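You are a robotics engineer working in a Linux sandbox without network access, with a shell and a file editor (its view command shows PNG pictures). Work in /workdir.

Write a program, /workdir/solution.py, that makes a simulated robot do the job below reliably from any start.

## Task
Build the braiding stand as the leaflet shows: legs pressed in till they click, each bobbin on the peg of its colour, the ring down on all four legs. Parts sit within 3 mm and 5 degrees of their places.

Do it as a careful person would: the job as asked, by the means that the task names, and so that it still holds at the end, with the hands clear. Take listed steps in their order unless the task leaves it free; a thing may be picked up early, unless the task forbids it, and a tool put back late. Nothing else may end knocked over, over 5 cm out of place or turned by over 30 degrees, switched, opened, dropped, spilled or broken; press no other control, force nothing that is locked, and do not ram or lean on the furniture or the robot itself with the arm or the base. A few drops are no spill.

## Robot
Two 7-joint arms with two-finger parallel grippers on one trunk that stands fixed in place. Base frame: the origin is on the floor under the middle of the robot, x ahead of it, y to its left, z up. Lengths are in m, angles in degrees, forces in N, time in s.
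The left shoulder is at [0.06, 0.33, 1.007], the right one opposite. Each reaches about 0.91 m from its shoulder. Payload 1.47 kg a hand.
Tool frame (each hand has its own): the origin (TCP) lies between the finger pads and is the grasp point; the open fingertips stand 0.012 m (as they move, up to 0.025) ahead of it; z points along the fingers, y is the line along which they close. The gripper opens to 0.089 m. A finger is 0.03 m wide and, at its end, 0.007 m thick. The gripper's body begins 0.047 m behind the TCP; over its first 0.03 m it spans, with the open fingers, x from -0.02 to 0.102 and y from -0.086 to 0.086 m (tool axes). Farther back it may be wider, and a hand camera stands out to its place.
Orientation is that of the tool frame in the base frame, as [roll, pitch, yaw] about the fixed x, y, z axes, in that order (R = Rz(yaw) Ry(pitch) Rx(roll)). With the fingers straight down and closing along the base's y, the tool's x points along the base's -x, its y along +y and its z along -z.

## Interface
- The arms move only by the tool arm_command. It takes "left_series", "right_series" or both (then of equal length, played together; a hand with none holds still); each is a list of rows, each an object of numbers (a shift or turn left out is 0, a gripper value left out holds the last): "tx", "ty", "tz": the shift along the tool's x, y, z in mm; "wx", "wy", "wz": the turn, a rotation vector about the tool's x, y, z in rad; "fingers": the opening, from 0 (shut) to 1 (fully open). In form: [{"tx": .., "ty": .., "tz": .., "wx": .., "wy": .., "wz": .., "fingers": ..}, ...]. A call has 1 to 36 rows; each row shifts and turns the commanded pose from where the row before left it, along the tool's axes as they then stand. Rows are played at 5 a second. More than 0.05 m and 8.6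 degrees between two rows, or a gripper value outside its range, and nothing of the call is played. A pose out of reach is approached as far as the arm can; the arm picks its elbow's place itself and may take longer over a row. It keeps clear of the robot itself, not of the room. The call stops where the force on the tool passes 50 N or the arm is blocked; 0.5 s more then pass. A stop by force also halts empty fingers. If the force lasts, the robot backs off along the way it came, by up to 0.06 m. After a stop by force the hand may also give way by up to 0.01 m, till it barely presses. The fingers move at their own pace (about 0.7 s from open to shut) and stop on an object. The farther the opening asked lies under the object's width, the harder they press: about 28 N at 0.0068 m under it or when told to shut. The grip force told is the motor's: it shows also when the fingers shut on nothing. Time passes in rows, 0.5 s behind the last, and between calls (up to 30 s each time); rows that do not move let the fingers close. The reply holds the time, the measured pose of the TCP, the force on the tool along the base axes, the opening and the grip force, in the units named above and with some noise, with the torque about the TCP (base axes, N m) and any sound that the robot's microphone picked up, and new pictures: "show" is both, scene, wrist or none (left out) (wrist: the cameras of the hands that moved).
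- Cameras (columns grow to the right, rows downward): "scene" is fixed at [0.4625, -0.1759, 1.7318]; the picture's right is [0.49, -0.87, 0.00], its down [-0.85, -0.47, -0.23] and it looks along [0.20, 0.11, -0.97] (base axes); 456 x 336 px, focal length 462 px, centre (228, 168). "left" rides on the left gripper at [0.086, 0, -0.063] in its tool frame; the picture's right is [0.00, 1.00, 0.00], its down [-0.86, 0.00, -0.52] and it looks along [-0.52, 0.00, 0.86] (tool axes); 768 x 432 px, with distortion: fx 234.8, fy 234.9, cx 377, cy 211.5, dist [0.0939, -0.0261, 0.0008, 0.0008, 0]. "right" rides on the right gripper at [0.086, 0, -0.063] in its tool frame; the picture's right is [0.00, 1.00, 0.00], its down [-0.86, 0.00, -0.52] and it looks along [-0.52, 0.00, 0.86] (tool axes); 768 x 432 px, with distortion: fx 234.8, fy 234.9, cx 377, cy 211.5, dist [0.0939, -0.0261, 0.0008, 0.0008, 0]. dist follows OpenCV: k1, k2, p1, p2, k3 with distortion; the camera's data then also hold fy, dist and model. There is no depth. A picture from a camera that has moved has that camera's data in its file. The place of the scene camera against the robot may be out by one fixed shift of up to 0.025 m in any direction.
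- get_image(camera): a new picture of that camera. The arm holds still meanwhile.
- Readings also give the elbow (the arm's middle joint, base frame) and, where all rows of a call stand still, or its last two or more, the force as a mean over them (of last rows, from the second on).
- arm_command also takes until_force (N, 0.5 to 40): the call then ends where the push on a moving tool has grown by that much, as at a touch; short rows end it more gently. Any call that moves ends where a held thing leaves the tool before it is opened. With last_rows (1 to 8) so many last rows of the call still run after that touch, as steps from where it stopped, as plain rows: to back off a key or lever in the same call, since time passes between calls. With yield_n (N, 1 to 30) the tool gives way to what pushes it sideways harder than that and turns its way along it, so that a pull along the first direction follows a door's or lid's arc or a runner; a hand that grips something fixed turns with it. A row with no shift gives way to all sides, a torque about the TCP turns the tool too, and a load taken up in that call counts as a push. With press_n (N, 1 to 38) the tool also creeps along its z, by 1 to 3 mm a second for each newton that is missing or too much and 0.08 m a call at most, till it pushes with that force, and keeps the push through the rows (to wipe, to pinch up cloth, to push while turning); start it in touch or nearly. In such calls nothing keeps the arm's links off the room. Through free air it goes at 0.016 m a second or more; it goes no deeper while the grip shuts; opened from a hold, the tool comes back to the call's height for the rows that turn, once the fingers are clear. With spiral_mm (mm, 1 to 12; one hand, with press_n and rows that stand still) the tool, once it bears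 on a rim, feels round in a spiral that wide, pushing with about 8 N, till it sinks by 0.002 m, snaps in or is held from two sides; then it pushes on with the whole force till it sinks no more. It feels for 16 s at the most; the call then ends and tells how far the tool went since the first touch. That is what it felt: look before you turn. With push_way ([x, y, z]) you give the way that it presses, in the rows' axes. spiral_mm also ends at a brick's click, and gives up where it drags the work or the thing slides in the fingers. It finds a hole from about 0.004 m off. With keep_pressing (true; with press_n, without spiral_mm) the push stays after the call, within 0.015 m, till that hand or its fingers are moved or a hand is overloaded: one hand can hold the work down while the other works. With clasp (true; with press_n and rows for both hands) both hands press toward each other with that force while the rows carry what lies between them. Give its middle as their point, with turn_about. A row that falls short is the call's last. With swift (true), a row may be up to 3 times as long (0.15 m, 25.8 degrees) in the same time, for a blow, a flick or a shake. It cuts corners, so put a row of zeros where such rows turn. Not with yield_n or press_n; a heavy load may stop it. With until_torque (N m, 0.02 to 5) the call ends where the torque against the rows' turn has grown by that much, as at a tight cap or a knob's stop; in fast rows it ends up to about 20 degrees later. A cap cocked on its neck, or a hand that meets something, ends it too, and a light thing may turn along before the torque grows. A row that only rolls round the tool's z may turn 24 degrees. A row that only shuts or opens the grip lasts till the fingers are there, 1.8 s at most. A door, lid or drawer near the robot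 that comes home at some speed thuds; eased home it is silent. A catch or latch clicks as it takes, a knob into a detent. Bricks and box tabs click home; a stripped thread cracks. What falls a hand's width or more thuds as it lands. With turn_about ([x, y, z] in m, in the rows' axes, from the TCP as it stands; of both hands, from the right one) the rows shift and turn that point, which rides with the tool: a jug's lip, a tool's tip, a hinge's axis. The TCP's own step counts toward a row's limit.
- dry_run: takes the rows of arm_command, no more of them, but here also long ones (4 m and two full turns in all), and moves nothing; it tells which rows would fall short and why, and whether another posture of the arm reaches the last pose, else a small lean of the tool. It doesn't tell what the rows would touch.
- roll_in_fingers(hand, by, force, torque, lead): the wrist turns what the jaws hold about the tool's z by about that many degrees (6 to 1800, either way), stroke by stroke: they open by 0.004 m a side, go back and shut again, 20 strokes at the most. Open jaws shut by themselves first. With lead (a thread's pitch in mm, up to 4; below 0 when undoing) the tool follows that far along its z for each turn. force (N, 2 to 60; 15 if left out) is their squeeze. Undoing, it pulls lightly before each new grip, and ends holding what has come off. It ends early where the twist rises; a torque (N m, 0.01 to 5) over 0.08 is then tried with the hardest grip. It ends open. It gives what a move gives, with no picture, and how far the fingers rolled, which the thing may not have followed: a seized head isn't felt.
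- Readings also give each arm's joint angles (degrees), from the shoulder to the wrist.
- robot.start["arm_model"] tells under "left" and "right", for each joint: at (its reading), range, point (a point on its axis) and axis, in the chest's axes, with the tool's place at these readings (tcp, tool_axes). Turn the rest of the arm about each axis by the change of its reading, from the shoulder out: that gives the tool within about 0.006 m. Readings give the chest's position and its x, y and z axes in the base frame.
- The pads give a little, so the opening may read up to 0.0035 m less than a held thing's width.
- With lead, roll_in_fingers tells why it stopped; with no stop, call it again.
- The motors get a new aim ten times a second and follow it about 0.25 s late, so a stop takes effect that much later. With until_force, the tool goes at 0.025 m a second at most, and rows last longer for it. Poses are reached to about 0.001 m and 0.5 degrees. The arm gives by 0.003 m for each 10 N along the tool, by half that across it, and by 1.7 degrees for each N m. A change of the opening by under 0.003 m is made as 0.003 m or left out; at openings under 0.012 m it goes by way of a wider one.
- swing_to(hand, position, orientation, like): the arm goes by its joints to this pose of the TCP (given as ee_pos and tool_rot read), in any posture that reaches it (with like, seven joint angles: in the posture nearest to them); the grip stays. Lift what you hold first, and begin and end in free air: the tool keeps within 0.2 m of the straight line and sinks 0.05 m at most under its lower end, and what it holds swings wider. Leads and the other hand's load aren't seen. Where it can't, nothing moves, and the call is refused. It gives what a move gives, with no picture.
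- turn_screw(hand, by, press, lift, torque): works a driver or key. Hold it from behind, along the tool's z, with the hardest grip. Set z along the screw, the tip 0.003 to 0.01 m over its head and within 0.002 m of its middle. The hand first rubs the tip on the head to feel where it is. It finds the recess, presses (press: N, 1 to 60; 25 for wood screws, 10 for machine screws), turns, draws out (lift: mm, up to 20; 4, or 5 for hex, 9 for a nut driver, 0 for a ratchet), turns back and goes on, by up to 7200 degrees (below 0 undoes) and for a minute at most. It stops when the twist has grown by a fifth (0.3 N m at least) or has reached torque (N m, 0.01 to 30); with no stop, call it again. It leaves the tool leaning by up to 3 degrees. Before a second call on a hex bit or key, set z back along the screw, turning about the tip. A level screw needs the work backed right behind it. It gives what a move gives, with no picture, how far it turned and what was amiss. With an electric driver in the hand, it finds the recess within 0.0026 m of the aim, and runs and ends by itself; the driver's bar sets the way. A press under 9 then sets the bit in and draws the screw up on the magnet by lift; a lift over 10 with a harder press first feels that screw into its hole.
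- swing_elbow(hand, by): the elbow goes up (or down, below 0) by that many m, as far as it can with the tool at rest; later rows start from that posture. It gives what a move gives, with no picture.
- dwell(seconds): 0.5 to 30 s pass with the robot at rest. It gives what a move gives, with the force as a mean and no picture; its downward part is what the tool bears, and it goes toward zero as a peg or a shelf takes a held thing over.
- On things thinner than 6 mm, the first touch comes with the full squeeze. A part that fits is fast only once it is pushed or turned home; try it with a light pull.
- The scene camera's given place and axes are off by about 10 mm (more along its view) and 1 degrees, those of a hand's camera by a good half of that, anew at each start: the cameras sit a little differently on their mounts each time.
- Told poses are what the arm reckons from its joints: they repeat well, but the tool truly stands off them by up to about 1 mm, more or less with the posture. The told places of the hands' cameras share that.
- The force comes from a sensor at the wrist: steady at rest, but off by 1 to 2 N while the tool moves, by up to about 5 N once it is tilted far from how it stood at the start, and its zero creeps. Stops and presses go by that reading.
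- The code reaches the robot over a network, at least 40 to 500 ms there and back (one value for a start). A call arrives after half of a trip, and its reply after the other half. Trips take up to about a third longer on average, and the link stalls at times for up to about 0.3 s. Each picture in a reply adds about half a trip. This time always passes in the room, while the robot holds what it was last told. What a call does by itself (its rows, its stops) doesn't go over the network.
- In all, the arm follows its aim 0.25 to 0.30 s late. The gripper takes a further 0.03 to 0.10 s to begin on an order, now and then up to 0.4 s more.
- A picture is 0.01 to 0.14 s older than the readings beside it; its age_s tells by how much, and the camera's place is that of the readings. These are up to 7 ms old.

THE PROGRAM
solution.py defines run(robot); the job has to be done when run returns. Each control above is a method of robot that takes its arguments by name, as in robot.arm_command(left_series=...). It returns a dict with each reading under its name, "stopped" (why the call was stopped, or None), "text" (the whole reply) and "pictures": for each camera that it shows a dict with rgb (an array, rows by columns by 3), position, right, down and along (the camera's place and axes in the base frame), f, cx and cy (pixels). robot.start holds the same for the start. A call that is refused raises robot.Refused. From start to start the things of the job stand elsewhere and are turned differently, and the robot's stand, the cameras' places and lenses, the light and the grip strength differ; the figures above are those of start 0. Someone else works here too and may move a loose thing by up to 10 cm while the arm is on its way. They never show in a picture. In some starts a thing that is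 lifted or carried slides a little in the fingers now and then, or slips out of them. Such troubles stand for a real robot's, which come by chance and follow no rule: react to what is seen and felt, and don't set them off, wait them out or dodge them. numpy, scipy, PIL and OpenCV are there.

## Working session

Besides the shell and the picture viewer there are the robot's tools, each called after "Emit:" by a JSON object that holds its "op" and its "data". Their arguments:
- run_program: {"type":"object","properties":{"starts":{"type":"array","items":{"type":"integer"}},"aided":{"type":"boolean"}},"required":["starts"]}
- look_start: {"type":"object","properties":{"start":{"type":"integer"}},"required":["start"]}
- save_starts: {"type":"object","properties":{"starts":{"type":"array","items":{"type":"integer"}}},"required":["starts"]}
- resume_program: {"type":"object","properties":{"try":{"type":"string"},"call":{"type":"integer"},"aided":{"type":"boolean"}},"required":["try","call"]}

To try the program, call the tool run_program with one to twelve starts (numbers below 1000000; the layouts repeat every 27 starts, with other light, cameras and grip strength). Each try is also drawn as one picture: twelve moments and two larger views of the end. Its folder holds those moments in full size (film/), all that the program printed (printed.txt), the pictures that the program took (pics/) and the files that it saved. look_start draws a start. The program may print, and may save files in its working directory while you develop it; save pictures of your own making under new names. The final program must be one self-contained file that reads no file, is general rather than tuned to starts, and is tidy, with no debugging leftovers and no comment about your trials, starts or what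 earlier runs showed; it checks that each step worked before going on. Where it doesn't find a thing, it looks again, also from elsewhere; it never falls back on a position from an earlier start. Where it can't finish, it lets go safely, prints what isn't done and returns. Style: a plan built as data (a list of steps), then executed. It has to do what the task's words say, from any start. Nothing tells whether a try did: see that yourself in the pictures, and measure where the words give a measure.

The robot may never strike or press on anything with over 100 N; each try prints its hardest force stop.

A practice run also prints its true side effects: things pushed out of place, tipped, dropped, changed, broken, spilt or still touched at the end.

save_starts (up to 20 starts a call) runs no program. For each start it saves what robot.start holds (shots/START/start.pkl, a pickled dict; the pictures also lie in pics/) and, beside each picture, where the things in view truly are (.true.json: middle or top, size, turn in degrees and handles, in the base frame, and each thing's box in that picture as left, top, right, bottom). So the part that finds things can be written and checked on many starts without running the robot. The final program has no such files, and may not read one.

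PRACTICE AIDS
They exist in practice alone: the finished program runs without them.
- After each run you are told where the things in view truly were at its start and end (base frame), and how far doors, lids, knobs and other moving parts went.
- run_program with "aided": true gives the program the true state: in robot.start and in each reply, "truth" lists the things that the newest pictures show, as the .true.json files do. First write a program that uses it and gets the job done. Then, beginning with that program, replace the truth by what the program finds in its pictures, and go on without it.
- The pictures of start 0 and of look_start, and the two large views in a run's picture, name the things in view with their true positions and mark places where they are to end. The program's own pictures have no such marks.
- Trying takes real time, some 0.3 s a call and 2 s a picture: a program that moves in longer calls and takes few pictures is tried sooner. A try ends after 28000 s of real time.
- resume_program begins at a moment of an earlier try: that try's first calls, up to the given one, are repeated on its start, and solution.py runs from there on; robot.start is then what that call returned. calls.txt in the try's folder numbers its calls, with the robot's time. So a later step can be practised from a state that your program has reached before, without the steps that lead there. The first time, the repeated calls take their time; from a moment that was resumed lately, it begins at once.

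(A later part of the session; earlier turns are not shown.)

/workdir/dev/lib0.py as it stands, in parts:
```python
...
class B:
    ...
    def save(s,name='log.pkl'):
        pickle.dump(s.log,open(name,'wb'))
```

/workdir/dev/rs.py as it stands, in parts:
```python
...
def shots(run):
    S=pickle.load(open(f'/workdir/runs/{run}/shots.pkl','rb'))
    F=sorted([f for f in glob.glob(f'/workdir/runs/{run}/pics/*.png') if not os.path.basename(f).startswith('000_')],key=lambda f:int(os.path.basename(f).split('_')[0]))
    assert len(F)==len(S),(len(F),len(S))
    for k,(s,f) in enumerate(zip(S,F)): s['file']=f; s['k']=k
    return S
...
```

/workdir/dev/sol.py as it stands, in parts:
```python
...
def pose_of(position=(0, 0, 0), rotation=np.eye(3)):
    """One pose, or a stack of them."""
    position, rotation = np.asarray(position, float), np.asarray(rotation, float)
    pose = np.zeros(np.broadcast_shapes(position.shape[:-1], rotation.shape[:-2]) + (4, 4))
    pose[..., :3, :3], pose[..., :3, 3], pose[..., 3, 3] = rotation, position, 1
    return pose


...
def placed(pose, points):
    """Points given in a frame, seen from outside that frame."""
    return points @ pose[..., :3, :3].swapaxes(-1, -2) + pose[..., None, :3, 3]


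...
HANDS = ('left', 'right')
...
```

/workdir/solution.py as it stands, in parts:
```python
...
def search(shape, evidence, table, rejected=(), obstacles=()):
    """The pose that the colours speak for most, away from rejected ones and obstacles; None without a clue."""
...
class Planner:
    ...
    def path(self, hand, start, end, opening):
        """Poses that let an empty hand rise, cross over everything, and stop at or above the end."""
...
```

```bash
cd /workdir; ls runs/036_start87 runs/037_start87; cat runs/036_start87/printed.txt | head -30; cat runs/037_start87/printed.txt | cut -c1-400 | head -60; cat dev/tr.sh dev/sum.sh dev/mk.sh
```

```text
runs/036_start87:
calls.txt
film
film.png
pics
printed.txt
solution.py

runs/037_start87:
calls.txt
film
film.png
pics
printed.txt
solution.py
press in the leg by the red peg: the leg is not where it was.
put the green bobbin on its peg: the green bobbin has slipped out of the fingers.
put the green bobbin on its peg: the green bobbin is not to be found.
put the green bobbin on its peg: the green bobbin is not to be found.
put the green bobbin on its peg: the green bobbin is not to be found.
put the green bobbin on its peg: the green bobbin is not to be found.
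put the green bobbin on its peg: the green bobbin is not to be found.
put the green bobbin on its peg: the green bobbin is not to be found.
put the green bobbin on its peg: the green bobbin is not to be found.
put the green bobbin on its peg: the green bobbin is not to be found.
put the green bobbin on its peg: the green bobbin is not to be found.
Not done: put the green bobbin on its peg; put the blue bobbin on its peg; put the yellow bobbin on its peg; put the red bobbin on its peg; check the legs and the bobbins; put the ring down on the legs; check the whole stand; take the hands away.
time_s: 442.6
left_ee_pos: [0.4598, 0.36, 1.0201]
left_tool_rot: [-179.8, -35.0, -15.0]
left_wrist_force: [0.0, 0.2, 0.2]
left_moment: [-0.05, -0.02, 0.09]
left_opening: 0.0428
left_finger_force: 0.0
left_joint angles: [-10.3, -37.0, 1.7, 153.4, 26.3, 33.5, -41.8]
left_elbow: [-0.0721, 0.3039, 1.273]
right_ee_pos: [0.548, -0.0296, 0.8277]
right_tool_rot: [-179.8, -17.9, -42.3]
right_wrist_force: [-0.1, -0.6, 0.1]
right_moment: [0.1, -0.04, 0.02]
right_opening: 0.0
right_finger_force: 19.8
right_joint angles: [-90.0, -49.1, 117.0, 105.5, 33.8, 48.6, 58.3]
right_elbow: [0.107, -0.0929, 1.1811]
right joints allow a turn about the tool's z of: [130.0, -270.0]
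chest position: [-0.0, 0.0001, 1.0068]
chest axes: [[1.0, 0.0, 0.0], [0.0, 1.0, 0.0], [0.0, 0.0, 1.0]]
heard: thud
stopped in row 22 (right hand): the held thing left the tool; the commanded pose is now the measured one
Traceback (most recent call last):
  File "solution.py", line 6, in run
    print(r['time_s'], cam, [([round(float(c), 3) for c in x['centre']], x['tilt']) for x in r['truth'] if x['name'] == 'braiding bobbin'])
          ~^^^^^^^^^^
KeyError: 'time_s'
#!/bin/sh
# condensed trace: tr.sh run [from-pattern]
sed -e 's/{.until_force.: \([0-9]*\)}/u\1/' -e 's/ arm_c / /' -e 's/ row [0-9]* ([a-z]* hand): the force on the tool changed.*commanded pose now[a-z ]*/ STOP/' -e 's/ row [0-9]* ([a-z]* hand): the force on the tool changed[a-z ;]*/ STOP/' -e 's/  */ /g' -e 's/\[ /[/g' -e 's/ J $//' -e 's/0\.\([0-9][0-9][0-9][0-9]\)/.\1/g' /workdir/runs/$1/trace.txt
#!/bin/sh
# summary of traces: sum.sh 022
for r in /workdir/runs/$1_*; do echo "$(basename $r): $(grep -c 'press_n' $r/trace.txt) bear, $(grep -c 'spiral_mm' $r/trace.txt) spiral, $(grep -c PRESS $r/trace.txt) press, $(grep -c 'RELAY' $r/trace.txt) relay, $(grep -c 'LOST [a-z]' $r/trace.txt) lost, $(grep '^real' $r/trace.txt | cut -c1-9)"; grep -E "Error" $r/trace.txt; done
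#!/bin/sh
cd /workdir; cat src/[a-z]_*.py > dev/sol.py
if [ "$1" = final ]; then cp dev/sol.py solution.py; else cat dev/sol.py dev/trace.py > solution.py; fi
python3 -c "import solution" && wc -l dev/sol.py
```

```bash
cd /workdir; grep -l "slipped" runs/*/printed.txt | wc -l; for f in $(grep -l "slipped" runs/0[23]*/printed.txt); do echo $f; grep -i "slipped\|shifted" $f | cut -c1-160 | head -4; done
```

```text
37
runs/022_start12/printed.txt
put the green bobbin on its peg: the green bobbin has slipped out of the fingers.
runs/023_start21/printed.txt
put the green bobbin on its peg: the green bobbin has slipped out of the fingers.
runs/024_start11/printed.txt
put the blue bobbin on its peg: the blue bobbin has slipped out of the fingers.
put the red bobbin on its peg: the red bobbin has slipped out of the fingers.
runs/024_start9/printed.txt
put the yellow bobbin on its peg: the yellow bobbin has slipped out of the fingers.
runs/025_start14/printed.txt
press in the leg by the green peg: the leg has slipped out of the fingers.
runs/025_start18/printed.txt
press in the leg by the green peg: the leg has slipped out of the fingers.
press in the leg by the blue peg: the leg has slipped out of the fingers.
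runs/025_start19/printed.txt
press in the leg by the green peg: the leg has slipped out of the fingers.
press in the leg by the green peg: the leg has slipped out of the fingers.
press in the leg by the green peg: the leg has slipped out of the fingers.
runs/025_start20/printed.txt
press in the leg by the green peg: the leg has slipped out of the fingers.
press in the leg by the blue peg: the leg has slipped out of the fingers.
runs/025_start23/printed.txt
put the yellow bobbin on its peg: the yellow bobbin has slipped out of the fingers.
runs/025_start24/printed.txt
press in the leg by the yellow peg: the leg has slipped out of the fingers.
put the blue bobbin on its peg: the blue bobbin has slipped out of the fingers.
put the blue bobbin on its peg: the blue bobbin has slipped out of the fingers.
put the yellow bobbin on its peg: the yellow bobbin has slipped out of the fingers.
runs/025_start25/printed.txt
press in the leg by the blue peg: the leg has slipped out of the fingers.
press in the leg by the red peg: the leg has slipped out of the fingers.
runs/025_start26/printed.txt
press in the leg by the red peg: the leg has slipped out of the fingers.
press in the leg by the red peg: the leg has slipped out of the fingers.
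runs/026_start47/printed.txt
put the blue bobbin on its peg: the blue bobbin has slipped out of the fingers.
runs/027_start27/printed.txt
press in the leg by the green peg: the leg has slipped out of the fingers.
runs/027_start31/printed.txt
put the red bobbin on its peg: the red bobbin has slipped out of the fingers.
runs/027_start32/printed.txt
put the red bobbin on its peg: the red bobbin has slipped out of the fingers.
runs/027_start33/printed.txt
put the red bobbin on its peg: the red bobbin has slipped out of the fingers.
runs/029_start35/printed.txt
press in the leg by the yellow peg: the leg has slipped out of the fingers.
put the yellow bobbin on its peg: the yellow bobbin has slipped out of the fingers.
put the ring down on the legs: the ring has slipped out of the fingers.
runs/029_start36/printed.txt
press in the leg by the blue peg: the leg has slipped out of the fingers.
put the blue bobbin on its peg: the blue bobbin has slipped out of the fingers.
put the ring down on the legs: the ring has slipped out of the fingers.
runs/029_start37/printed.txt
press in the leg by the green peg: the leg has slipped out of the fingers.
put the blue bobbin on its peg: the blue bobbin has slipped out of the fingers.
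put the ring down on the legs: the ring has slipped out of the fingers.
runs/029_start38/printed.txt
press in the leg by the yellow peg: the leg has shifted in the fingers.
put the ring down on the legs: the ring has slipped out of the fingers.
runs/029_start39/printed.txt
put the green bobbin on its peg: the green bobbin has slipped out of the fingers.
runs/029_start40/printed.txt
press in the leg by the green peg: the leg has slipped out of the fingers.
runs/029_start42/printed.txt
press in the leg by the green peg: the leg has slipped out of the fingers.
runs/029_start43/printed.txt
press in the leg by the blue peg: the leg has shifted in the fingers.
press in the leg by the blue peg: the leg has slipped out of the fingers.
put the green bobbin on its peg: the green bobbin has slipped out of the fingers.
put the green bobbin on its peg: the green bobbin has slipped out of the fingers.
runs/030_start36/printed.txt
put the ring down on the legs: the ring has slipped out of the fingers.
runs/030_start37/printed.txt
put the ring down on the legs: the ring has slipped out of the fingers.
runs/030_start44/printed.txt
put the ring down on the legs: the ring has slipped out of the fingers.
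runs/030_start48/printed.txt
put the ring down on the legs: the ring has slipped out of the fingers.
runs/030_start49/printed.txt
put the ring down on the legs: the ring has slipped out of the fingers.
runs/030_start54/printed.txt
put the blue bobbin on its peg: the blue bobbin has slipped out of the fingers.
put the ring down on the legs: the ring has slipped out of the fingers.
runs/031_start61/printed.txt
put the blue bobbin on its peg: the blue bobbin has slipped out of the fingers.
runs/031_start62/printed.txt
put the green bobbin on its peg: the green bobbin has slipped out of the fingers.
runs/034_start78/printed.txt
put the red bobbin on its peg: the red bobbin has slipped out of the fingers.
runs/036_start81/printed.txt
put the green bobbin on its peg: the green bobbin has slipped out of the fingers.
runs/036_start87/printed.txt
put the green bobbin on its peg: the green bobbin has slipped out of the fingers.
```

```bash
cd /workdir; wc -l runs/036_start87/calls.txt; tail -25 runs/037_start87/calls.txt | cut -c1-220; ls runs/036_start87/pics | grep png | wc -l; ls runs/037_start87/pics runs/037_start87/film
```

```text
818 runs/036_start87/calls.txt
187 385.8 s get_image
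188 389.6 s arm_command
189 392.4 s arm_command
190 393.7 s arm_command
191 395.6 s arm_command
192 397.0 s dwell
193 397.5 s get_image
194 403.1 s arm_command
195 405.6 s swing_to
196 405.9 s dry_run
197 411.0 s arm_command
198 412.4 s dwell
199 412.9 s get_image
200 422.1 s arm_command
201 423.5 s dwell
202 423.9 s get_image
203 425.9 s arm_command
204 429.4 s arm_command
205 430.9 s arm_command
206 433.2 s arm_command
207 434.7 s dwell
208 435.1 s get_image
209 437.4 s dry_run
210 442.6 s arm_command
211 443.0 s get_image
188
runs/037_start87/film:
00_0s.png
01_21s.png
02_47s.png
03_87s.png
04_108s.png
05_141s.png
06_174s.png
07_219s.png
08_259s.png
09_307s.png
10_390s.png
11_443s.png

runs/037_start87/pics:
248_right.json
248_right.png
```

```bash
cd /workdir; ls runs/036_start87/pics | grep png | sed -n 50,80p | tr '\n' ' '; ls runs/036_start87/film
```

```text
277_left.png 281_left.png 285_left.png 291_right.png 295_right.png 299_right.png 303_right.png 309_left.png 313_left.png 317_left.png 321_left.png 326_left.png 330_left.png 334_left.png 338_left.png 344_right.png 348_right.png 352_right.png 356_right.png 362_left.png 366_left.png 370_left.png 374_left.png 379_right.png 384_right.png 388_right.png 392_right.png 396_right.png 400_right.png 404_right.png 409_right.png 00_0s.png
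01_40s.png
02_116s.png
03_174s.png
04_245s.png
05_347s.png
06_538s.png
07_741s.png
08_914s.png
09_1070s.png
10_1320s.png
11_1510s.png
```

```bash
cd /workdir; ls runs/036_start87/pics | grep png | sed -n 36,52p | tr '\n' ' '; python3 - <<'E'
from PIL import Image
import glob
fs=sorted(glob.glob('runs/036_start87/pics/*.png'))
import re
sel=[f for f in fs if 215<=int(f.split('/')[-1][:3])<=262]
print(sel)
ims=[Image.open(f).convert('RGB') for f in sel[-6:]]
W=Image.new('RGB',(768*2,432*3))
for i,im in enumerate(ims): W.paste(im,((i%2)*768,(i//2)*432))
W.save('v/s87.png')
E
```

```text
200_left.png 206_left.png 209_left.png 216_left.png 220_left.png 227_left.png 234_right.png 237_right.png 244_right.png 251_right.png 257_right.png 262_right.png 266_right.png 273_left.png 277_left.png 281_left.png 285_left.png ['runs/036_start87/pics/216_left.png', 'runs/036_start87/pics/220_left.png', 'runs/036_start87/pics/227_left.png', 'runs/036_start87/pics/234_right.png', 'runs/036_start87/pics/237_right.png', 'runs/036_start87/pics/244_right.png', 'runs/036_start87/pics/251_right.png', 'runs/036_start87/pics/257_right.png', 'runs/036_start87/pics/262_right.png']
```

View /workdir/v/s87.png

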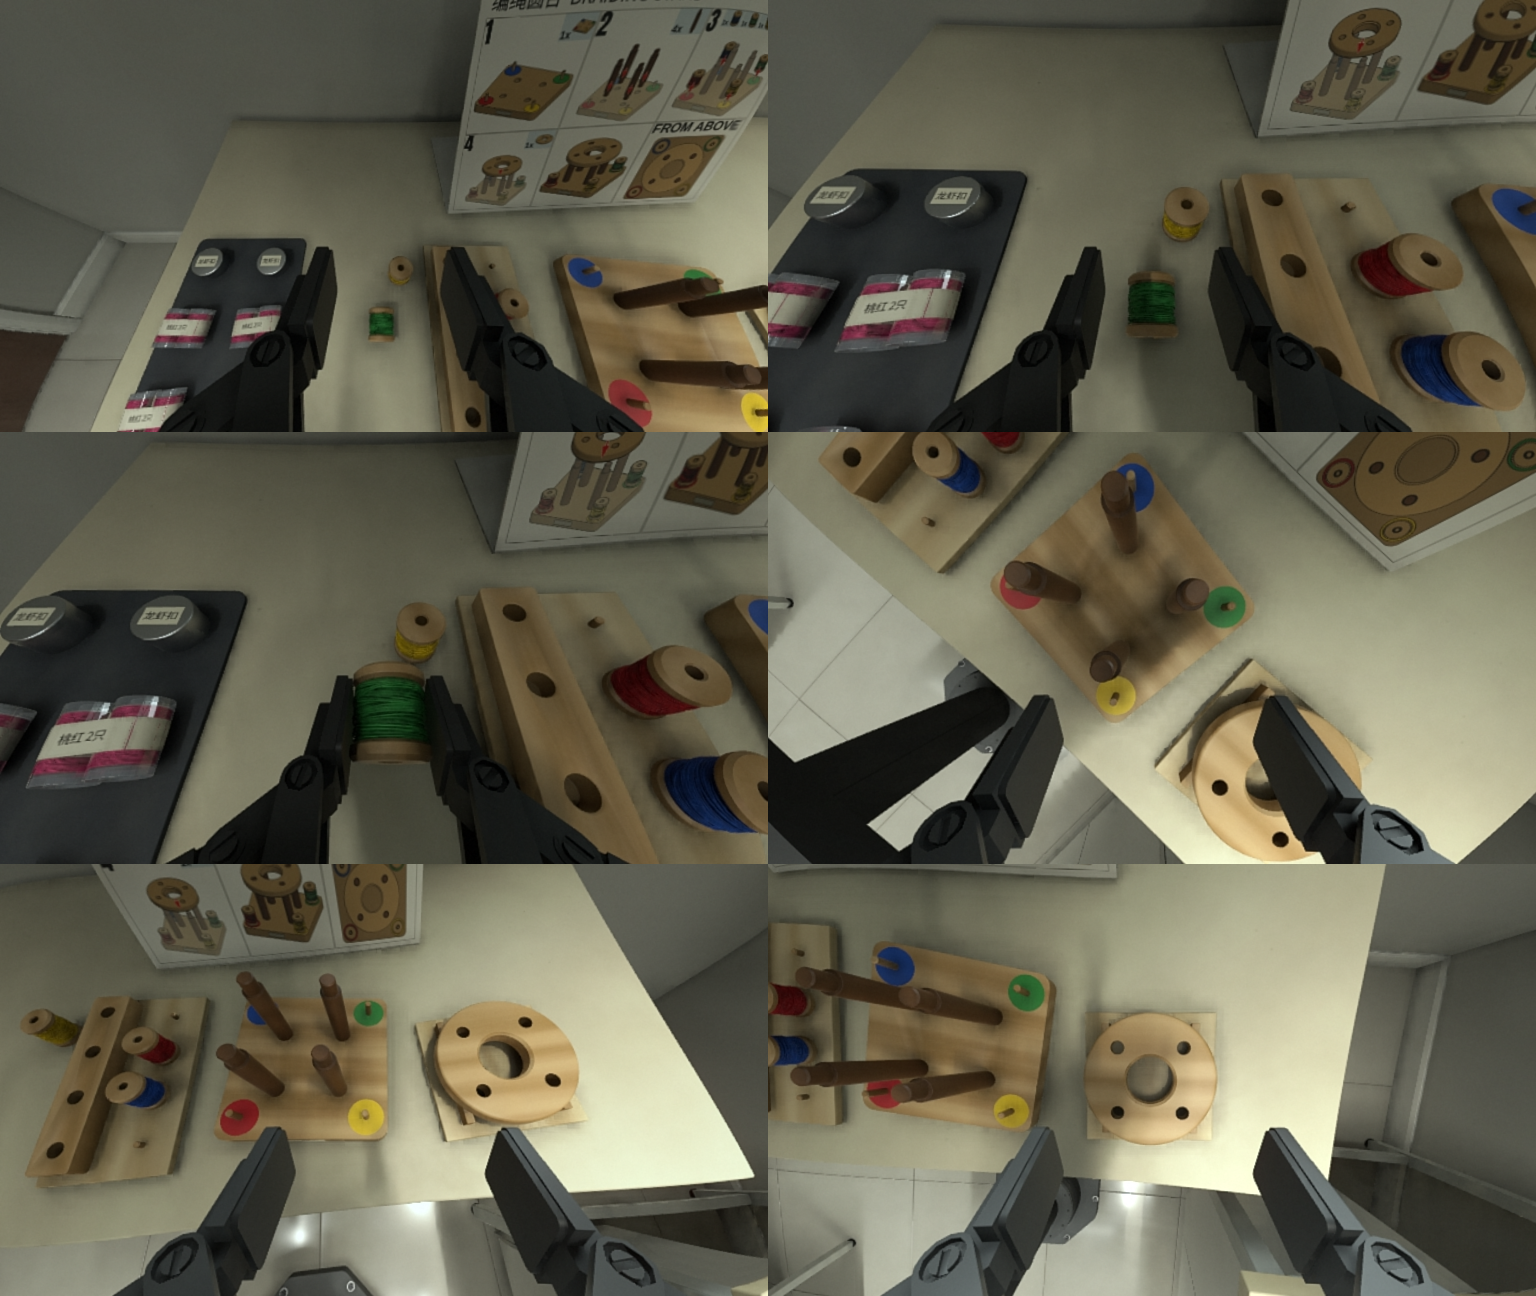

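```bash
cd /workdir; cat dev/trace.py | head -120; grep -n "front" src/*.py; dev/tr.sh 034_start78 | grep -n -B8 -A8 "slipped" | cut -c1-220 | head -50
```

```text
# ===== DEV TRACE =====
import pickle as _pk, time as _tm, traceback as _tb, os as _os
np.set_printoptions(precision=1, suppress=True, linewidth=200)
_T = {'truth': {}, 'f': None, 'b': None, 'shots': []}
_TN = dict(ring='braiding ring', leg='stand leg', board='leg board', bobbin='braiding bobbin', base='braiding stand base')
def _log(*a):
    print(*a, file=_T['f'], flush=True)
def _pd(T): return '[%.4f %.4f %.4f|%.1f %.1f %.1f]' % (*T[:3, 3], *angles_of(T))
class _Proxy:
    def __init__(s, r): s._r = r; s.start = r.start; s.Refused = r.Refused; s.n = 0
    def __getattr__(s, name):
        f = getattr(s._r, name)
        def call(**k):
            s.n += 1
            try: rep = f(**k)
            except s._r.Refused as e: _log(s.n, name, 'REFUSED', e); raise
            if name == 'get_image': _T['truth'] = rep.get('truth'); _T['pic'] = rep['pictures'][k['camera']]
            elif name == 'dwell': pass
            elif name == 'dry_run':
                if 'fall short' in rep['text']: _log(s.n, 'DRY', rep['text'][:260].replace('\n', ' '))
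            else:
                h = k.get('hand') or ('left' if 'left_series' in k else 'right')
                T = pose_of(rep[h + '_ee_pos'], Rotation.from_euler('xyz', rep[h + '_tool_rot'], degrees=True).as_matrix())
                ex = [x for x in rep['text'].split('\n') if x.startswith(('heard', 'the ')) and 'joints allow' not in x]
                o = {a: v for a, v in k.items() if a in ('until_force', 'press_n', 'spiral_mm')}
                _log(s.n, '%.0fs' % rep['time_s'], name[:5], h[0], len(k.get(h + '_series', [])), o or '', _pd(T), 'o%.1f' % (1000 * rep[h + '_opening']), 'F', np.array(rep[h + '_wrist_force']),
                     'J', np.array(rep[h + '_joint angles']).astype(int) if name != 'arm_command' or len(k[h + '_series']) > 9 and not o else '', (rep['stopped'] or '')[11:110], *[x[:90] for x in ex])
            return rep
        return call
def _err(t):
    c = [x for x in _T['truth'] or [] if x['name'] == _TN.get(t.kind)]
    if t.pose is None: return t.name + ' LOST'
    if not c: return '%s %s t%.0f' % (t.name, t.pose[:3, 3] * 1000, tilt_of(t.pose))
    x = min(c, key=lambda x: length(x['centre'] - t.pose[:3, 3])); d = (t.pose[:3, 3] - x['centre']) * 1000
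    if t.shape.flat: d[2] = (t.pose[2, 3] - 0.74) * 1000
    return '%s err%s t%.1f/%d' % (t.name, d, tilt_of(t.pose), min(x['tilt'], 180 - x['tilt'])) + (' y%.1f' % ((yaw_of(t.pose) - x['yaw'] + 45) % 90 - 45) if t.kind in ('ring', 'base') else '')
def _wrap(cls, name, before=None, after=None):
    f = getattr(cls, name)
    def g(self, *a, **k):
        if before: before(self, *a, **k)
        r = f(self, *a, **k)
        if after: after(self, r, *a, **k)
        return r
    setattr(cls, name, g)
def _state(room): return [(t.name, None if t.pose is None else t.pose.copy()) for t in [*room.loose, room.rest, room.leaflet]]
def _snap(b, v, hand):
    _T['shots'].append(dict(pic=_T['pic'], truth=_T['truth'], hand=hand, tool=b.arms.pose(hand), opening=b.arms.opening(hand), cam=copy(b.cameras[hand]), table=b.room.table,
                            held=b.room.loose.index(b.room.held) if b.room.held else None, state=_state(b.room), call=b.robot.n))
_wrap(Builder, 'snap', after=_snap)
_wrap(Room, 'fit_held', before=lambda r, v, t: _T.update(pre=r.held.pose.copy()), after=lambda r, ok, v, t: _log('   held', v.number, r.shaken, _err(r.held), 'chg', gap(_T['pre'], r.held.pose) * np.repeat([1000, 57.3], 3)))
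_wrap(Room, 'take_in', before=lambda r, v, f: _T.update(miss=r.missing()), after=lambda r, c, v, f: _log('   look', v.number, '; '.join(('' if t in c else '?') + _err(t) for t in f), *['LOST ' + t.name for t in r.missing() if t not in _T['miss']]))
_wrap(Room, 'find', after=lambda r, ok, t: _log('   find', len(r.views_of(t)), _err(t)))
_wrap(Room, 'calibrate', after=lambda r, ok, v: _log('   calib', ok, _err(r.base), r.table, [gap(np.eye(4), c.mount) * np.repeat([1000, 57.3], 3) for c in _T['b'].cameras.values()]))
_wrap(Builder, 'choose', after=lambda b, r, *a: r[0] and _log('   CHOOSE', r[1].name, r[0].hand, 'cost %.1f' % r[0].cost, 'final' if r[0].final else 'RELAY', _pd(r[0].take), _pd(r[0].put), r[0].width))
_wrap(Builder, 'slide_in', before=lambda b, t, d: _log('   slide_in', _pd(t)))
_wrap(Builder, 'press', before=lambda b, t, s: _log('   PRESS', s.name, np.array(b.misfit(t, s)) * [1000, 1000, 1], s in b.clicked))
_wrap(Builder, '__init__', after=lambda b, *a: _T.update(b=b))
_attempt, _run = attempt, run
def attempt(b, step):
    _log('==', step.title); ok = _attempt(b, step)
    if step.action.__name__ == 'inspect' and b.room.base.pose is not None:
        _log('   misfits', *[np.array(b.misfit(b.occupant(s), s)) * [1000, 1000, 1] for s in step.arguments[0] if b.occupant(s)], 'clicked', len(b.clicked))
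    return ok
_init = Mishap.__init__
Mishap.__init__ = lambda s, m: (_init(s, m), _log('   MISHAP', m))[0]
def run(robot):
    _T['f'] = open('trace.txt', 'w'); t = _tm.time()
    try: _run(_Proxy(robot))
    except Exception: _log(_tb.format_exc()); print(_tb.format_exc()[-700:])
    _log('real', _tm.time() - t, 'cpu', _tm.process_time())
    for s in _T['shots']: s['pic'] = {k: v for k, v in s['pic'].items() if k != 'rgb'}; s['cam'] = (s['cam'].mount, s['cam'].tint)
    _pk.dump(_T['shots'], open('shots.pkl', 'wb'))
_wrap(Room, 'fit_held_from_aside', after=lambda r, q, *a: _log('   ASIDE', _err(r.held)))
def _guard(f):
    def g(*a):
        try: return f(*a)
        except Mishap: raise
        except Exception: _log(_tb.format_exc()); print('CRASH'); raise
    g.__name__ = f.__name__
    return g
for _s in PLAN: _s.action = _guard(_s.action)
src/c_room.py:18:        self.front = WORK_AREA[0, 0]  # what is carried nearer to the robot than this could fall off the table
src/c_room.py:90:        self.table, self.front = self.base.pose[2, 3], self.base.pose[0, 3] - 0.1
src/d_plan.py:288:            near_edge = np.maximum(self.room.front - poses[:, 0, 3], 0)
222-201 408s l 16 [.6854 -.0144 1.0186|-30.0 40.1 0.2] o52.4 F [-0.3 -0.3 0.6] J [10 23 21 96 -17 21 10] 
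223- look 46 red bobbin err[-0.6 -1. -0.8] t0.1/0
224-203 416s l 10 u6 [.6854 -.0133 .8551|-30.0 40.1 0.2] o52.4 F [-0.5 -0.7 0.5]
225- look 47 red bobbin err[-0.9 -1.4 -0.6] t0.0/0
226-205 418s l 2 [.6850 -.0143 .8460|-30.0 40.1 0.2] o52.4 F [-0.4 -0.6 0.5]
227-206 422s l 4 u6 [.6850 -.0137 .7864|-30.0 40.1 0.2] o52.4 F [-0.4 -0.7 0.4]
228-207 423s l 1 [.6848 -.0136 .7866|-30.1 40.0 -0.4] o36.1 F [-0.5 -0.8 0.4]
229-208 424s l 6 [.6853 -.0136 .8355|-30.1 40.0 -0.3] o0.0 F [-0.3 -0.6 0.5] J row 6 (left hand): the held thing left the tool; the commanded pose is now the measured one
230: MISHAP the red bobbin has slipped out of the fingers
231- find 0 red bobbin LOST
232-210 426s l 4 [.6850 -.0135 .9204|-30.1 40.0 -0.3] o0.0 F [-0.3 -0.7 0.3]
233-211 429s l 7 [.6242 -.1364 .9192|-44.8 25.0 0.1] o88.8 F [-0.2 -0.5 0.3]
234- look 48 
235- find 1 red bobbin LOST
236-214 431s l 2 [.6246 -.1366 .9394|-44.8 25.1 0.1] o88.8 F [-0.3 -0.7 0.4]
237-215 434s l 13 [.5143 -.1262 .9399|4.7 52.1 0.1] o88.8 F [-0.2 -0.3 0.7] J [66 23 -12 104 -65 43 107] 
238- look 49 
```

```bash
cd /workdir; python3 - <<'E'
import glob,re,os
for tr in sorted(glob.glob('runs/0[123]*/trace.txt')):
    d=os.path.dirname(tr)
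    sol=open(d+'/solution.py').read()
    inj='INJECT' in sol.upper().split('DEV TRACE')[-1] or 'inject' in sol
    L=open(tr).read().split('\n')
    for i,l in enumerate(L):
        if 'left the tool' in l:
            m=re.search(r'(\d+)s arm_c (\w) (\d+).*?\[([-\d. ]+)\|([-\d. ]+)\]',l)
            row=re.search(r'row (\d+)',l)
            name=next((x for x in L[i:i+3] if 'MISHAP' in x),'')[10:30]
            # time since the grip
            g=next((x for x in L[i::-1] if re.search(r'arm_c \w 1 ',x)),'')
            t0=re.search(r' (\d+)s ',g)
            nxt=next((x for x in L[i:i+80] if 'CHOOSE' in x),'')
            p=re.search(r'\[([-\d. ]+)\|',nxt)
            print(os.path.basename(d),'INJ' if inj else '   ',name,m and m.group(2),'rows',m and m.group(3),row and row.group(1),m and m.group(4),'|',m and m.group(5),'dt',int(m.group(1))-int(t0.group(1)) if m and t0 else '', '->',p and p.group(1),'thud' if 'thud' in l else '')
E
```

```text
015_start0     the red bobbin has s l rows 9 5 0.6608 -0.0330 0.8795 | -33.4 40.9 0.2 dt 5 -> 0.7092 -0.0249 0.7819 
015_start0     the red bobbin has s l rows 10 9 0.7195 -0.0744 0.9705 | -22.2 40.8 -0.3 dt 442 -> None thud
022_start12     the green bobbin has l rows 6 6 0.8025 0.0419 0.8235 | -32.2 29.7 -0.0 dt 1 -> None 
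023_start21     the green bobbin has r rows 6 5 0.7605 -0.0340 0.8186 | 93.4 19.2 -15.8 dt 2 -> 0.7616 -0.0325 0.7759 
024_start11     the blue bobbin has  l rows 6 6 0.6288 0.0861 0.8367 | -30.1 40.0 0.1 dt 2 -> 0.6293 0.0843 0.7865 
024_start11     the red bobbin has s l rows 6 6 0.6853 0.0844 0.8366 | -15.0 39.9 -0.1 dt 2 -> 0.6870 0.0839 0.7865 
024_start9     the yellow bobbin ha r rows 18 7 0.5040 0.1439 0.9404 | 29.0 40.0 -0.3 dt 5 -> None thud
025_start18 INJ the leg has slipped  r rows 26 18 0.6687 -0.1038 0.8720 | 16.4 39.9 0.4 dt 6 -> 0.6293 0.1040 0.8172 
025_start24 INJ the leg has slipped  r rows 6 6 0.6060 -0.2339 1.0105 | 2.9 39.8 -0.5 dt 5 -> 0.6280 0.0569 0.8168 thud
025_start24 INJ the yellow bobbin ha r rows 6 6 0.5767 0.1514 0.8258 | 44.8 40.0 -0.0 dt 2 -> 0.5853 0.1261 0.7756 
025_start24 INJ the red bobbin has s l rows 6 6 0.6855 -0.0137 0.8360 | -30.1 40.2 0.2 dt 2 -> 0.6862 -0.0145 0.7865 
026_start47     the blue bobbin has  l rows 19 8 0.6935 0.0635 0.8671 | -39.7 40.0 0.1 dt 6 -> 0.6026 0.0345 0.7785 
027_start27     the leg has slipped  r rows 32 32 0.5629 0.0457 0.8674 | 43.9 39.9 -0.0 dt 55 -> 0.6214 0.0515 0.8170 
027_start31     the red bobbin has s l rows 15 15 0.5815 0.0258 0.8575 | -26.7 39.8 -0.1 dt 7 -> 0.6035 0.0876 0.7759 
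027_start32     the red bobbin has s l rows 6 6 0.6754 0.1363 0.8371 | -15.1 39.8 -0.0 dt 2 -> 0.6764 0.1360 0.7871 
027_start33     the red bobbin has s l rows 6 6 0.6868 0.0361 0.8363 | -29.9 39.9 -0.1 dt 2 -> 0.6880 0.0344 0.7865 
029_start40 INJ the leg has slipped  l rows 26 9 0.5879 0.0829 0.8602 | -19.6 39.8 -0.0 dt 4 -> None 
029_start43 INJ the leg has slipped  l rows 7 4 0.7044 -0.1143 0.9599 | -34.1 39.9 -0.3 dt 5 -> 0.8002 -0.1051 0.7746 
029_start43 INJ the green bobbin has r rows 6 6 0.7362 -0.0222 0.8276 | 44.9 20.2 0.0 dt 2 -> 0.7373 -0.0246 0.7779 
030_start54 INJ the blue bobbin has  l rows 6 6 0.6268 -0.0167 0.8369 | -29.9 40.0 -0.1 dt 3 -> 0.6265 -0.0171 0.7867 
031_start61     the blue bobbin has  l rows 6 6 0.6301 0.0868 0.8374 | -29.7 39.7 0.0 dt 2 -> 0.6312 0.0863 0.7871 
031_start62     the green bobbin has r rows 6 6 0.8090 0.0740 0.8375 | 15.2 49.9 -0.2 dt 2 -> 0.8262 0.0906 0.7800 
034_start78     the red bobbin has s l rows 6 6 0.6853 -0.0136 0.8355 | -30.1 40.0 -0.3 dt 1 -> 0.6848 -0.0130 0.7862 
```

```bash
cd /workdir; cat dev/rs.py; cat src/c_room.py
```

```text
"""replay shots of a run"""
from data import *
import cv2,json
TN=dict(ring='braiding ring',leg='stand leg',board='leg board',bobbin='braiding bobbin',base='braiding stand base')
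def shots(run):
    S=pickle.load(open(f'/workdir/runs/{run}/shots.pkl','rb'))
    F=sorted([f for f in glob.glob(f'/workdir/runs/{run}/pics/*.png') if not os.path.basename(f).startswith('000_')],key=lambda f:int(os.path.basename(f).split('_')[0]))
    assert len(F)==len(S),(len(F),len(S))
    for k,(s,f) in enumerate(zip(S,F)): s['file']=f; s['k']=k
    return S
def view_of(s,cam=None):
    p=dict(s['pic']); p['rgb']=cv2.imread(s['file'])[:,:,::-1].copy()
    return View(p,cam or Camera(*s['cam']),s['tool'],s['opening'],s['k'])
_R=Room()
def room_of(s):
    r=_R; r.table=s['table']; r.views=[]
    for t,(n,p) in zip([*r.loose,r.rest,r.leaflet],s['state']): t.pose=None if p is None else p.copy(); t.since=0
    r.held=None if s['held'] is None else r.loose[s['held']]
    return r
def terr(t,s):
    c=[x for x in s['truth'] or [] if x['name']==TN.get(t.kind)]
    if not c or t.pose is None: return 'n/a'
    x=min(c,key=lambda x:length(x['centre']-t.pose[:3,3])); d=(t.pose[:3,3]-x['centre'])*1000
    return '%s t%.1f/%d'%(d.round(1),tilt_of(t.pose),min(x['tilt'],180-x['tilt']))


# ---------------------------------------------------------------------------------- the room

def share(support):
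    """The share of the visible outline that lies on edges; little where hardly any is visible."""
    on_edge, visible = np.sum(support, 0)
    return on_edge / (visible + 5)


class Room:
    """Where the things on the table are, kept up to date from the pictures."""

    NEEDED_SHARE = {'base': 0.6, 'board': 0.3, 'ring': 0.6, 'leg': 0.6, 'bobbin': 0.5}

    def __init__(self):
        self.table = TABLE_HEIGHT
        self.front = WORK_AREA[0, 0]  # what is carried nearer to the robot than this could fall off the table
        self.base, self.board = Thing('base', 'base', base_shape()), Thing('leg board', 'board', board_shape())
        self.ring, self.rest = Thing('ring', 'ring', ring_shape()), Thing('ring rest', 'rest', rest_shape())
        self.leaflet = Thing('leaflet', 'leaflet', leaflet_shape())
        self.legs = [Thing('leg', 'leg', leg_shape()) for _ in SLOTS]
        self.bobbins = {name: Thing(f'{name} bobbin', 'bobbin', bobbin_shape(paint)) for name, paint in COLOURS.items()}
        self.board.riders = {leg: pose_of((x, RAIL_OFFSET, LEG_STORED)) for leg, x in zip(self.legs, SLOTS)}
        self.loose = [self.base, self.ring, self.board, *self.legs, *self.bobbins.values()]
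        self.held = None
        self.slid, self.shaken = 0.0, False  # how far the held thing has slid, and whether it may well have turned
        self.examined = False  # whether it has been measured from aside
        self.views = []

    def known(self, *without):
        """The things whose places are known, other than the one in the hand."""
        return [thing for thing in [*self.loose, self.rest, self.leaflet]
                if thing.pose is not None and thing is not self.held and thing not in without]

    def views_of(self, thing, most=8):
        return [view for view in self.views if view.number >= thing.since][-most:]

    def floor_under(self, point):
        """The height of the flat thing, or else the table, that lies under a point."""
        flats = [thing for thing in (self.base, self.board, self.rest) if thing.pose is not None]
        return max([self.table] + [point[2] - thing.entry(point, -UP[None])[0][0] for thing in flats])

    def prior(self, thing, pose, shift, degrees):
        """What a pose is drawn toward in a fit, and how far it may differ: things tend to rest level."""
        spread = np.repeat([shift, np.radians(degrees)], 3)
        if thing.shape.flat:
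            pose, spread[2:5] = on_level(pose, self.table), (0.001, 0.004, 0.004)
        elif slant_of(pose) < (10 if thing.kind == 'bobbin' else 4):
            pose, spread[3:5] = levelled(pose), 0.02 if thing.kind == 'ring' else 0.004
            height = pose[2, 3] - lowest_point(thing.shape, pose) - self.floor_under(pose[:3, 3])
            if thing in self.board.riders:
                height = pose[2, 3] - self.table - LEG_STORED
            if thing is self.ring:
                height = pose[2, 3] - self.table - REST_TOP - RING_FACE
            if thing in self.base.riders:
                spread[:2] = 0.0005
            elif abs(height) < 0.007:
                pose, spread[2] = shifted(pose, -height * UP), 0.0003
        return pose, spread

    def put(self, thing, pose):
        """Sets a thing's pose; what stands on it goes along."""
        thing.pose = pose
        for rider, local in thing.riders.items():
            rider.pose = None if pose is None else pose @ local

    def unload(self, thing):
        for carrier in (self.base, self.board):
            carrier.riders.pop(thing, None)

    def hold(self, thing):
        self.unload(thing)
        for view in set(self.views).union(*(other.sightings for other in self.loose)):
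            view.moved_since.append(copy(thing))
        self.held, self.slid, self.shaken, self.examined = thing, 0.0, slant_of(thing.pose) > 2, False

    def lose(self, thing, since):
        self.unload(thing)
        thing.last_pose = thing.pose
        self.put(thing, None)
        for lost in (thing, *thing.riders):
            lost.since = since

    def calibrate(self, views):
        """Fits the cameras' mounts and the base together; True if every view bears the fit out."""
        cameras = list({id(view.camera): view.camera for view in views}.values())
        support = refine(self.base, views, [], (14, 10, 6, 4, 3, 2, 2), self.base.pose,
                         [0.03, 0.03, 0.01, 0.002, 0.002, 0.1], cameras=cameras)
        self.table, self.front = self.base.pose[2, 3], self.base.pose[0, 3] - 0.1
        return all(share([entry]) > 0.6 for entry in support)

    def settle(self, thing, pose, views):
        """Fits a thing to the views, starting at and about a pose; True if the pictures bear it out."""
        if thing is self.base:
            self.put(thing, pose)  # its riders hide some of it
        others, fits = self.known(thing), []
        loose = self.prior(thing, pose, 0.01, 15)[1] if thing.shape.flat else np.repeat([0.01, 0.26], 3)
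        starts = [(pose, loose)]
        if not thing.shape.flat and slant_of(pose) < 25:
            starts += [(levelled(pose), loose * [1, 1, 1, 0.02, 0.02, 1])]
        if thing.kind == 'leg':
            starts += [(shifted(pose, slide * pose[:3, 2]), loose) for slide in (-0.007, 0.007)]
        for start, leeway in starts:
            trial = thing.at(start)
            refine(trial, views, others, (8, 5, 3), start, leeway)
            expected, spread = self.prior(thing, trial.pose, 0.004, 5)
            support = refine(trial, views, others, (3, 2), expected, spread)
            fits.append((share(support) + 0.05 * (slant_of(expected) < 0.1), trial.pose))
        quality, pose = max(fits, key=lambda fit: fit[0])
        shape = thing.laden_shape() if thing is self.board else thing.shape  # its pale wood alone says little
        gain, _ = agreement(shape, [Evidence(view, others) for view in views], pose)
        found = quality >= self.NEEDED_SHARE[thing.kind] and gain >= 0.1
        self.put(thing, pose if found else None)
        return found

    def find(self, thing):
        """Searches the pictures for a thing whose place is not known."""
        views = self.views_of(thing)
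        if len(views) < (1 if thing.shape.flat else 2):
            return False
        if thing.last_pose is not None and thing is not self.board and self.settle(thing, thing.last_pose, views):
            return self.confirm(thing, views)
        shape, rejected = thing.laden_shape(), []
        evidence = [Evidence(view, self.known(thing)) for view in views]
        for _ in range(5):
            pose = search(shape, evidence, self.table, rejected, self.known(thing))
            if pose is None:
                break
            if thing is self.board and thing.last_pose is not None and pose[:3, 0] @ thing.last_pose[:3, 0] < 0:
                pose = pose @ pose_of(rotation=yawed(180))  # once empty, it looks much the same either way round
            if self.settle(thing, pose, views):
                return self.confirm(thing, views)
            rejected.append(pose)
        return False

    def confirm(self, thing, views):
        """Draws the consequences of a find; False if the thing has yet to be seen from another side."""
        ways = np.reshape([unit(thing.pose[:3, 3] - view.eye) for view in views
                           if len(visible_outline(thing, view, self.known(thing))[0]) > 15], (-1, 3))
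        if not thing.shape.flat and len(views) < 6 and (ways @ ways.T > 0.96).all():
            self.lose(thing, thing.since)
            return False
        thing.sightings = views
        if thing is self.board:
            for leg in list(thing.riders):
                if not self.settle(leg, leg.pose, views):
                    self.lose(leg, thing.since)
            if len(thing.riders) > 1:
                slots = np.array([local[:3, 3] for local in thing.riders.values()])
                legs = np.array([leg.pose[:3, 3] for leg in thing.riders])
                row = (slots[:, 0] - slots[:, 0].mean()) @ legs
                rotation = yawed(np.degrees(np.arctan2(row[1], row[0])))
                thing.pose = on_level(pose_of(legs.mean(0) - rotation @ slots.mean(0), rotation), self.table)
        if thing is self.ring and self.rest.pose is None:
            if abs(thing.pose[2, 3] - RING_FACE - REST_TOP - self.table) < 0.005:
                self.rest.pose = on_level(thing.pose, self.table)
        return True

    def missing(self):
        return [thing for thing in self.loose if thing.pose is None and thing is not self.held]

    def find_all(self, things):
        for thing in things:
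            if thing.pose is None:  # it may have been found along with what it stands on
                self.find(thing)

    def check(self, thing, view, update):
        """Whether a view shows a thing where it was; None if it shows too little of it.

        With `update`, the thing's pose is also fitted anew. A base that has slid is always followed.
        """
        others = self.known(thing)
        gain, visible = agreement(thing.shape, [Evidence(view, others)], thing.pose)
        if visible < 0.05:
            return None
        trial = copy(thing)
        support = refine(trial, [view], others, (6, 4, 3, 2), *self.prior(thing, thing.pose, 0.002, 2))
        quality, needed = share(support), self.NEEDED_SHARE[thing.kind]
        if quality < needed and visible < 0.1 and thing in self.base.riders:  # a glimpse won't do to give it up
            return None
        if support[0, 1] < 30:
            return False if gain < -0.4 else None
        if quality < needed:
            gone = quality < (needed if gain < -0.25 else 0.6 * needed if gain < 0.15 else 0.3 * needed)
            return False if gone or (thing is self.base and support[0, 1] > 60 and quality < 0.5) else None
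        moved = length(trial.pose[:2, 3] - thing.pose[:2, 3]) > 0.003
        if not update and not (moved and thing is self.base):
            return True
        if moved and slant_of(thing.pose) > 10:  # it was leaning, and may have toppled
            return False
        if moved:
            for passenger in (thing, *thing.riders):
                passenger.since = view.number
            self.unload(thing)
        if thing in self.base.riders:
            self.ride(thing, trial.pose, self.base.riders[thing])
            return True
        views = self.views_of(thing, 5)
        if slant_of(thing.pose) > 2:
            views = [old for old in thing.sightings if old.number >= thing.since and old not in views] + views
        if len(views) > 2 and slant_of(trial.pose) > 2 and self.settle(thing, trial.pose, views):
            return True
        if not thing.shape.flat:
            refine(trial, views, others, (3, 2), *self.prior(thing, trial.pose, 0.002, 2))
        self.put(thing, trial.pose)
        return True

    def ride(self, thing, pose, seat):
        """Notes that a thing is in a seat of the base, with the height and tilt of a pose."""
        local = inverse(self.base.pose) @ pose
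        local[:2, 3] = seat[:2, 3]
        self.base.riders[thing] = local
        thing.pose = self.base.pose @ local

    def take_in(self, view, focus):
        """Checks every thing against a new view. Returns those of `focus` that it has confirmed."""
        self.views = self.views[-11:] + [view]
        confirmed = []
        for thing in self.loose:
            if thing in self.known() and (thing not in self.base.riders or (thing in focus and self.base in confirmed)):
                there = self.check(thing, view, thing in focus)
                if there is False:
                    self.lose(thing, view.number)
                elif there and thing in focus:
                    confirmed.append(thing)
        return confirmed

    def fit_held(self, view, tool):
        """Fits the held thing. It can slide down and turn along the pads, and mostly does neither."""
        thing, soft, up = self.held, view.softened(), way_in(tool)
        axes = np.column_stack([np.cross(tool[:3, 1], up), tool[:3, 1], up])
        grid = 0.0008 * np.array(list(itertools.product(range(-3, 4), range(-3, 4), [0]))) @ axes.T
        end_on = abs(unit(thing.pose[:3, 3] - view.eye) @ thing.pose[:3, 2]) > 0.9
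        swivel_doubt = 0.03 if self.shaken else 0.2 if thing.kind == 'bobbin' and end_on else 0.08

        def rated(pose, swivel, shifts=grid):
            merits = crispness(thing.at(pose), view, soft, shifts) - (length(shifts) / 0.015) ** 2
            doubt = min(0.045, 8 * abs((pose - thing.pose)[:3, 3] @ up)) + swivel_doubt * bool(swivel)
            return merits.max() - doubt, shifted(pose, shifts[merits.argmax()]), swivel

        def polished(pose, swivel):
            trial, sag = thing.at(pose), 0.1 if thing.kind == 'ring' else 0.003
            spread = [0.002, 0.001, 0.002, sag, 0.03 if swivel or thing.kind == 'ring' else 0.002, sag]
            refine(trial, [view], [], (9, 5, 3) if thing.kind == 'ring' else (3, 2), pose, spread, axes)
            return rated(trial.pose, swivel, np.zeros((1, 3)))[0] + 0.01, trial.pose, swivel

        drops = np.arange(-self.slid - 0.004, 0.065 if thing.kind == 'leg' else 0.025, 0.002)
        changes = [(0, 0)] + [(drop, 0) for drop in drops]
        changes += itertools.product((-0.003, 0, 0.003, 0.008), (-0.5, -0.4, -0.3, -0.2, -0.1, 0.1, 0.2, 0.3, 0.4, 0.5))
        fits = [rated(nudged(tool, np.r_[-drop * up, swivel * tool[:3, 1]]) @ inverse(tool) @ thing.pose, swivel)
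                for drop, swivel in changes]
        fits += [polished(pose, swivel) for _, pose, swivel in fits[:1] + sorted(fits, key=lambda fit: fit[0])[-3:]]
        quality, pose, swivel = max(fits, key=lambda fit: fit[0])
        if quality > 0.4:
            self.slid += (thing.pose - pose)[:3, 3] @ up
            thing.pose = shifted(pose, min(self.slid, 0) * up)
            self.slid, self.shaken = max(self.slid, 0), self.shaken and thing.kind == 'leg'
        if thing.kind == 'leg' and not self.examined:  # seen from its end, a leg that has shifted far is hard to judge
            self.shaken |= bool(quality < 0.5 or swivel or self.slid > 0.02)
        view.moved_since = [copy(thing)]

    def fit_held_from_aside(self, views, tool, opening):
        """Fits the held thing to views of the other hand, wherever it is between the pads."""
        thing, balls = self.held, hand_balls(opening)
        for view in views:
            view.balls = np.vstack([view.balls, np.c_[placed(tool, balls[:, :3]), balls[:, 3]]])
            view.moved_since = []
        evidence = [Evidence(view, self.known()) for view in views]

        def merits(trials):
            from_pads = thing.shape.hull[0].distance(placed(inverse(trials), 0.005 * UP[None]))[:, 0]
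            gain = sum(source.weigh(thing.shape, tool @ trials)[0] for source in evidence)
            return gain - 10 * np.maximum(from_pads - 0.008, 0)

        spread = np.array([0.025, 0.0005, 0.025, 0.005, 0.4, 0.005])
        scatter = nudged(inverse(tool) @ thing.pose, RANDOM.normal(size=(3000, 6)) * spread)
        pose = tool @ climb(merits, scatter, 0.2 * spread)
        trials = [thing.at(shifted(pose, slide * pose[:3, 2])) for slide in np.linspace(-0.018, 0.018, 7)]
        leeway = spread * [0.2, 1, 0.2, 1, 0.2, 1]
        shares = [share(refine(trial, views, self.known(), (5, 3, 2), trial.pose, leeway, tool[:3, :3]))
                  for trial in trials]
        quality, trial = max(shares), trials[np.argmax(shares)]
        if quality > 0.5:
            self.slid = max(self.slid + (thing.pose - trial.pose)[2, 3], 0)
            thing.pose = trial.pose
        self.shaken, self.examined = False, True

    def clearance(self, centres, radii, without=()):
        """The least room between any of some balls and the table or a known thing."""
        room = centres[..., 2] - self.table
        for thing in self.known(*without):
            near = length(centres - thing.pose[:3, 3]) - radii < thing.shape.radius + 0.03
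            if near.any():
                room[near] = np.minimum(room[near], thing.distance(centres[near]))
        return (room - radii).min(-1)
```

```bash
cd /workdir/dev; cat data.py | head -20; cat > p1.py <<'E'
from rs import *
import sys
SH={'left':np.array([0.0,0.0,0.0]),'right':np.array([0.0,0,0])}
st=pickle.load(open(sorted(glob.glob('/workdir/shots/*/start.pkl'))[0],'rb'))
chest=pose_of(st['chest position'],np.transpose(st['chest axes']))
SH={h:placed(chest,np.array(st['arm_model'][h]['point']))[0] for h in HANDS}
cases=[]
for run in sorted(os.path.basename(os.path.dirname(f)) for f in glob.glob('/workdir/runs/0[23]*/shots.pkl')):
    if run[:3] not in ('026','027','028','031','032','034','035'): continue
    S=pickle.load(open(f'/workdir/runs/{run}/shots.pkl','rb'))
    for k,s in enumerate(S[:-1]):
        n=S[k+1]
        if s['held'] is not None and S[k-1]['held'] is None and n['held']==s['held'] and n['hand']==s['hand']:
            # end: last shot while held
            j=k+1
            while j+1<len(S) and S[j+1]['held']==s['held'] and S[j+1]['hand']==s['hand']: j+=1
            cases.append((run,k,s,S[j]))
pickle.dump((SH,cases),open('p1.pkl','wb'))
print(len(cases),len({c[0] for c in cases}),len({int(c[0].split('start')[1])%27 for c in cases}))
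E
python3 p1.py
```

```text
import pickle,glob,numpy as np,sys,os
sys.path.insert(0,'/workdir/dev')
os.system('cat /workdir/src/[a-z]_*.py > /workdir/dev/sol.py')
from sol import *
import sol
np.set_printoptions(precision=4,suppress=True,linewidth=170)
_s=pickle.load(open('/workdir/shots/0/start.pkl','rb'))
def campose(p): return pose_of(p['position'],Rotation.from_matrix(np.column_stack([p['right'],p['down'],p['along']])).as_matrix())
MOUNT=inverse(pose_of(_s['left_ee_pos'],Rotation.from_euler('xyz',_s['left_tool_rot'],degrees=True).as_matrix()))@campose(_s['pictures']['left'])
def toolpose(p): return campose(p)@inverse(MOUNT)
SURVEYS=[1,5,6,12,13,17,18,19,21,22,23,24]
def log(name): return pickle.load(open(f'/workdir/runs/{name}/log.pkl','rb'))
def truth(L):
    out={}
    for t,c,r in L:
        for th in r['truth']: out[(th['name'],tuple(th['centre']))]=th
    return list(out.values())
PAL=np.array([(200,200,200),(120,180,230),(30,60,110),(0,0,255),(0,200,0),(255,60,0),(0,230,255),(255,0,255),(255,255,255)],float)
def classimg(v):
    return np.clip(np.einsum('kij,kc->ijc',v.matches[:7],PAL[:7]),0,255).astype(np.uint8)
372 44 24
```

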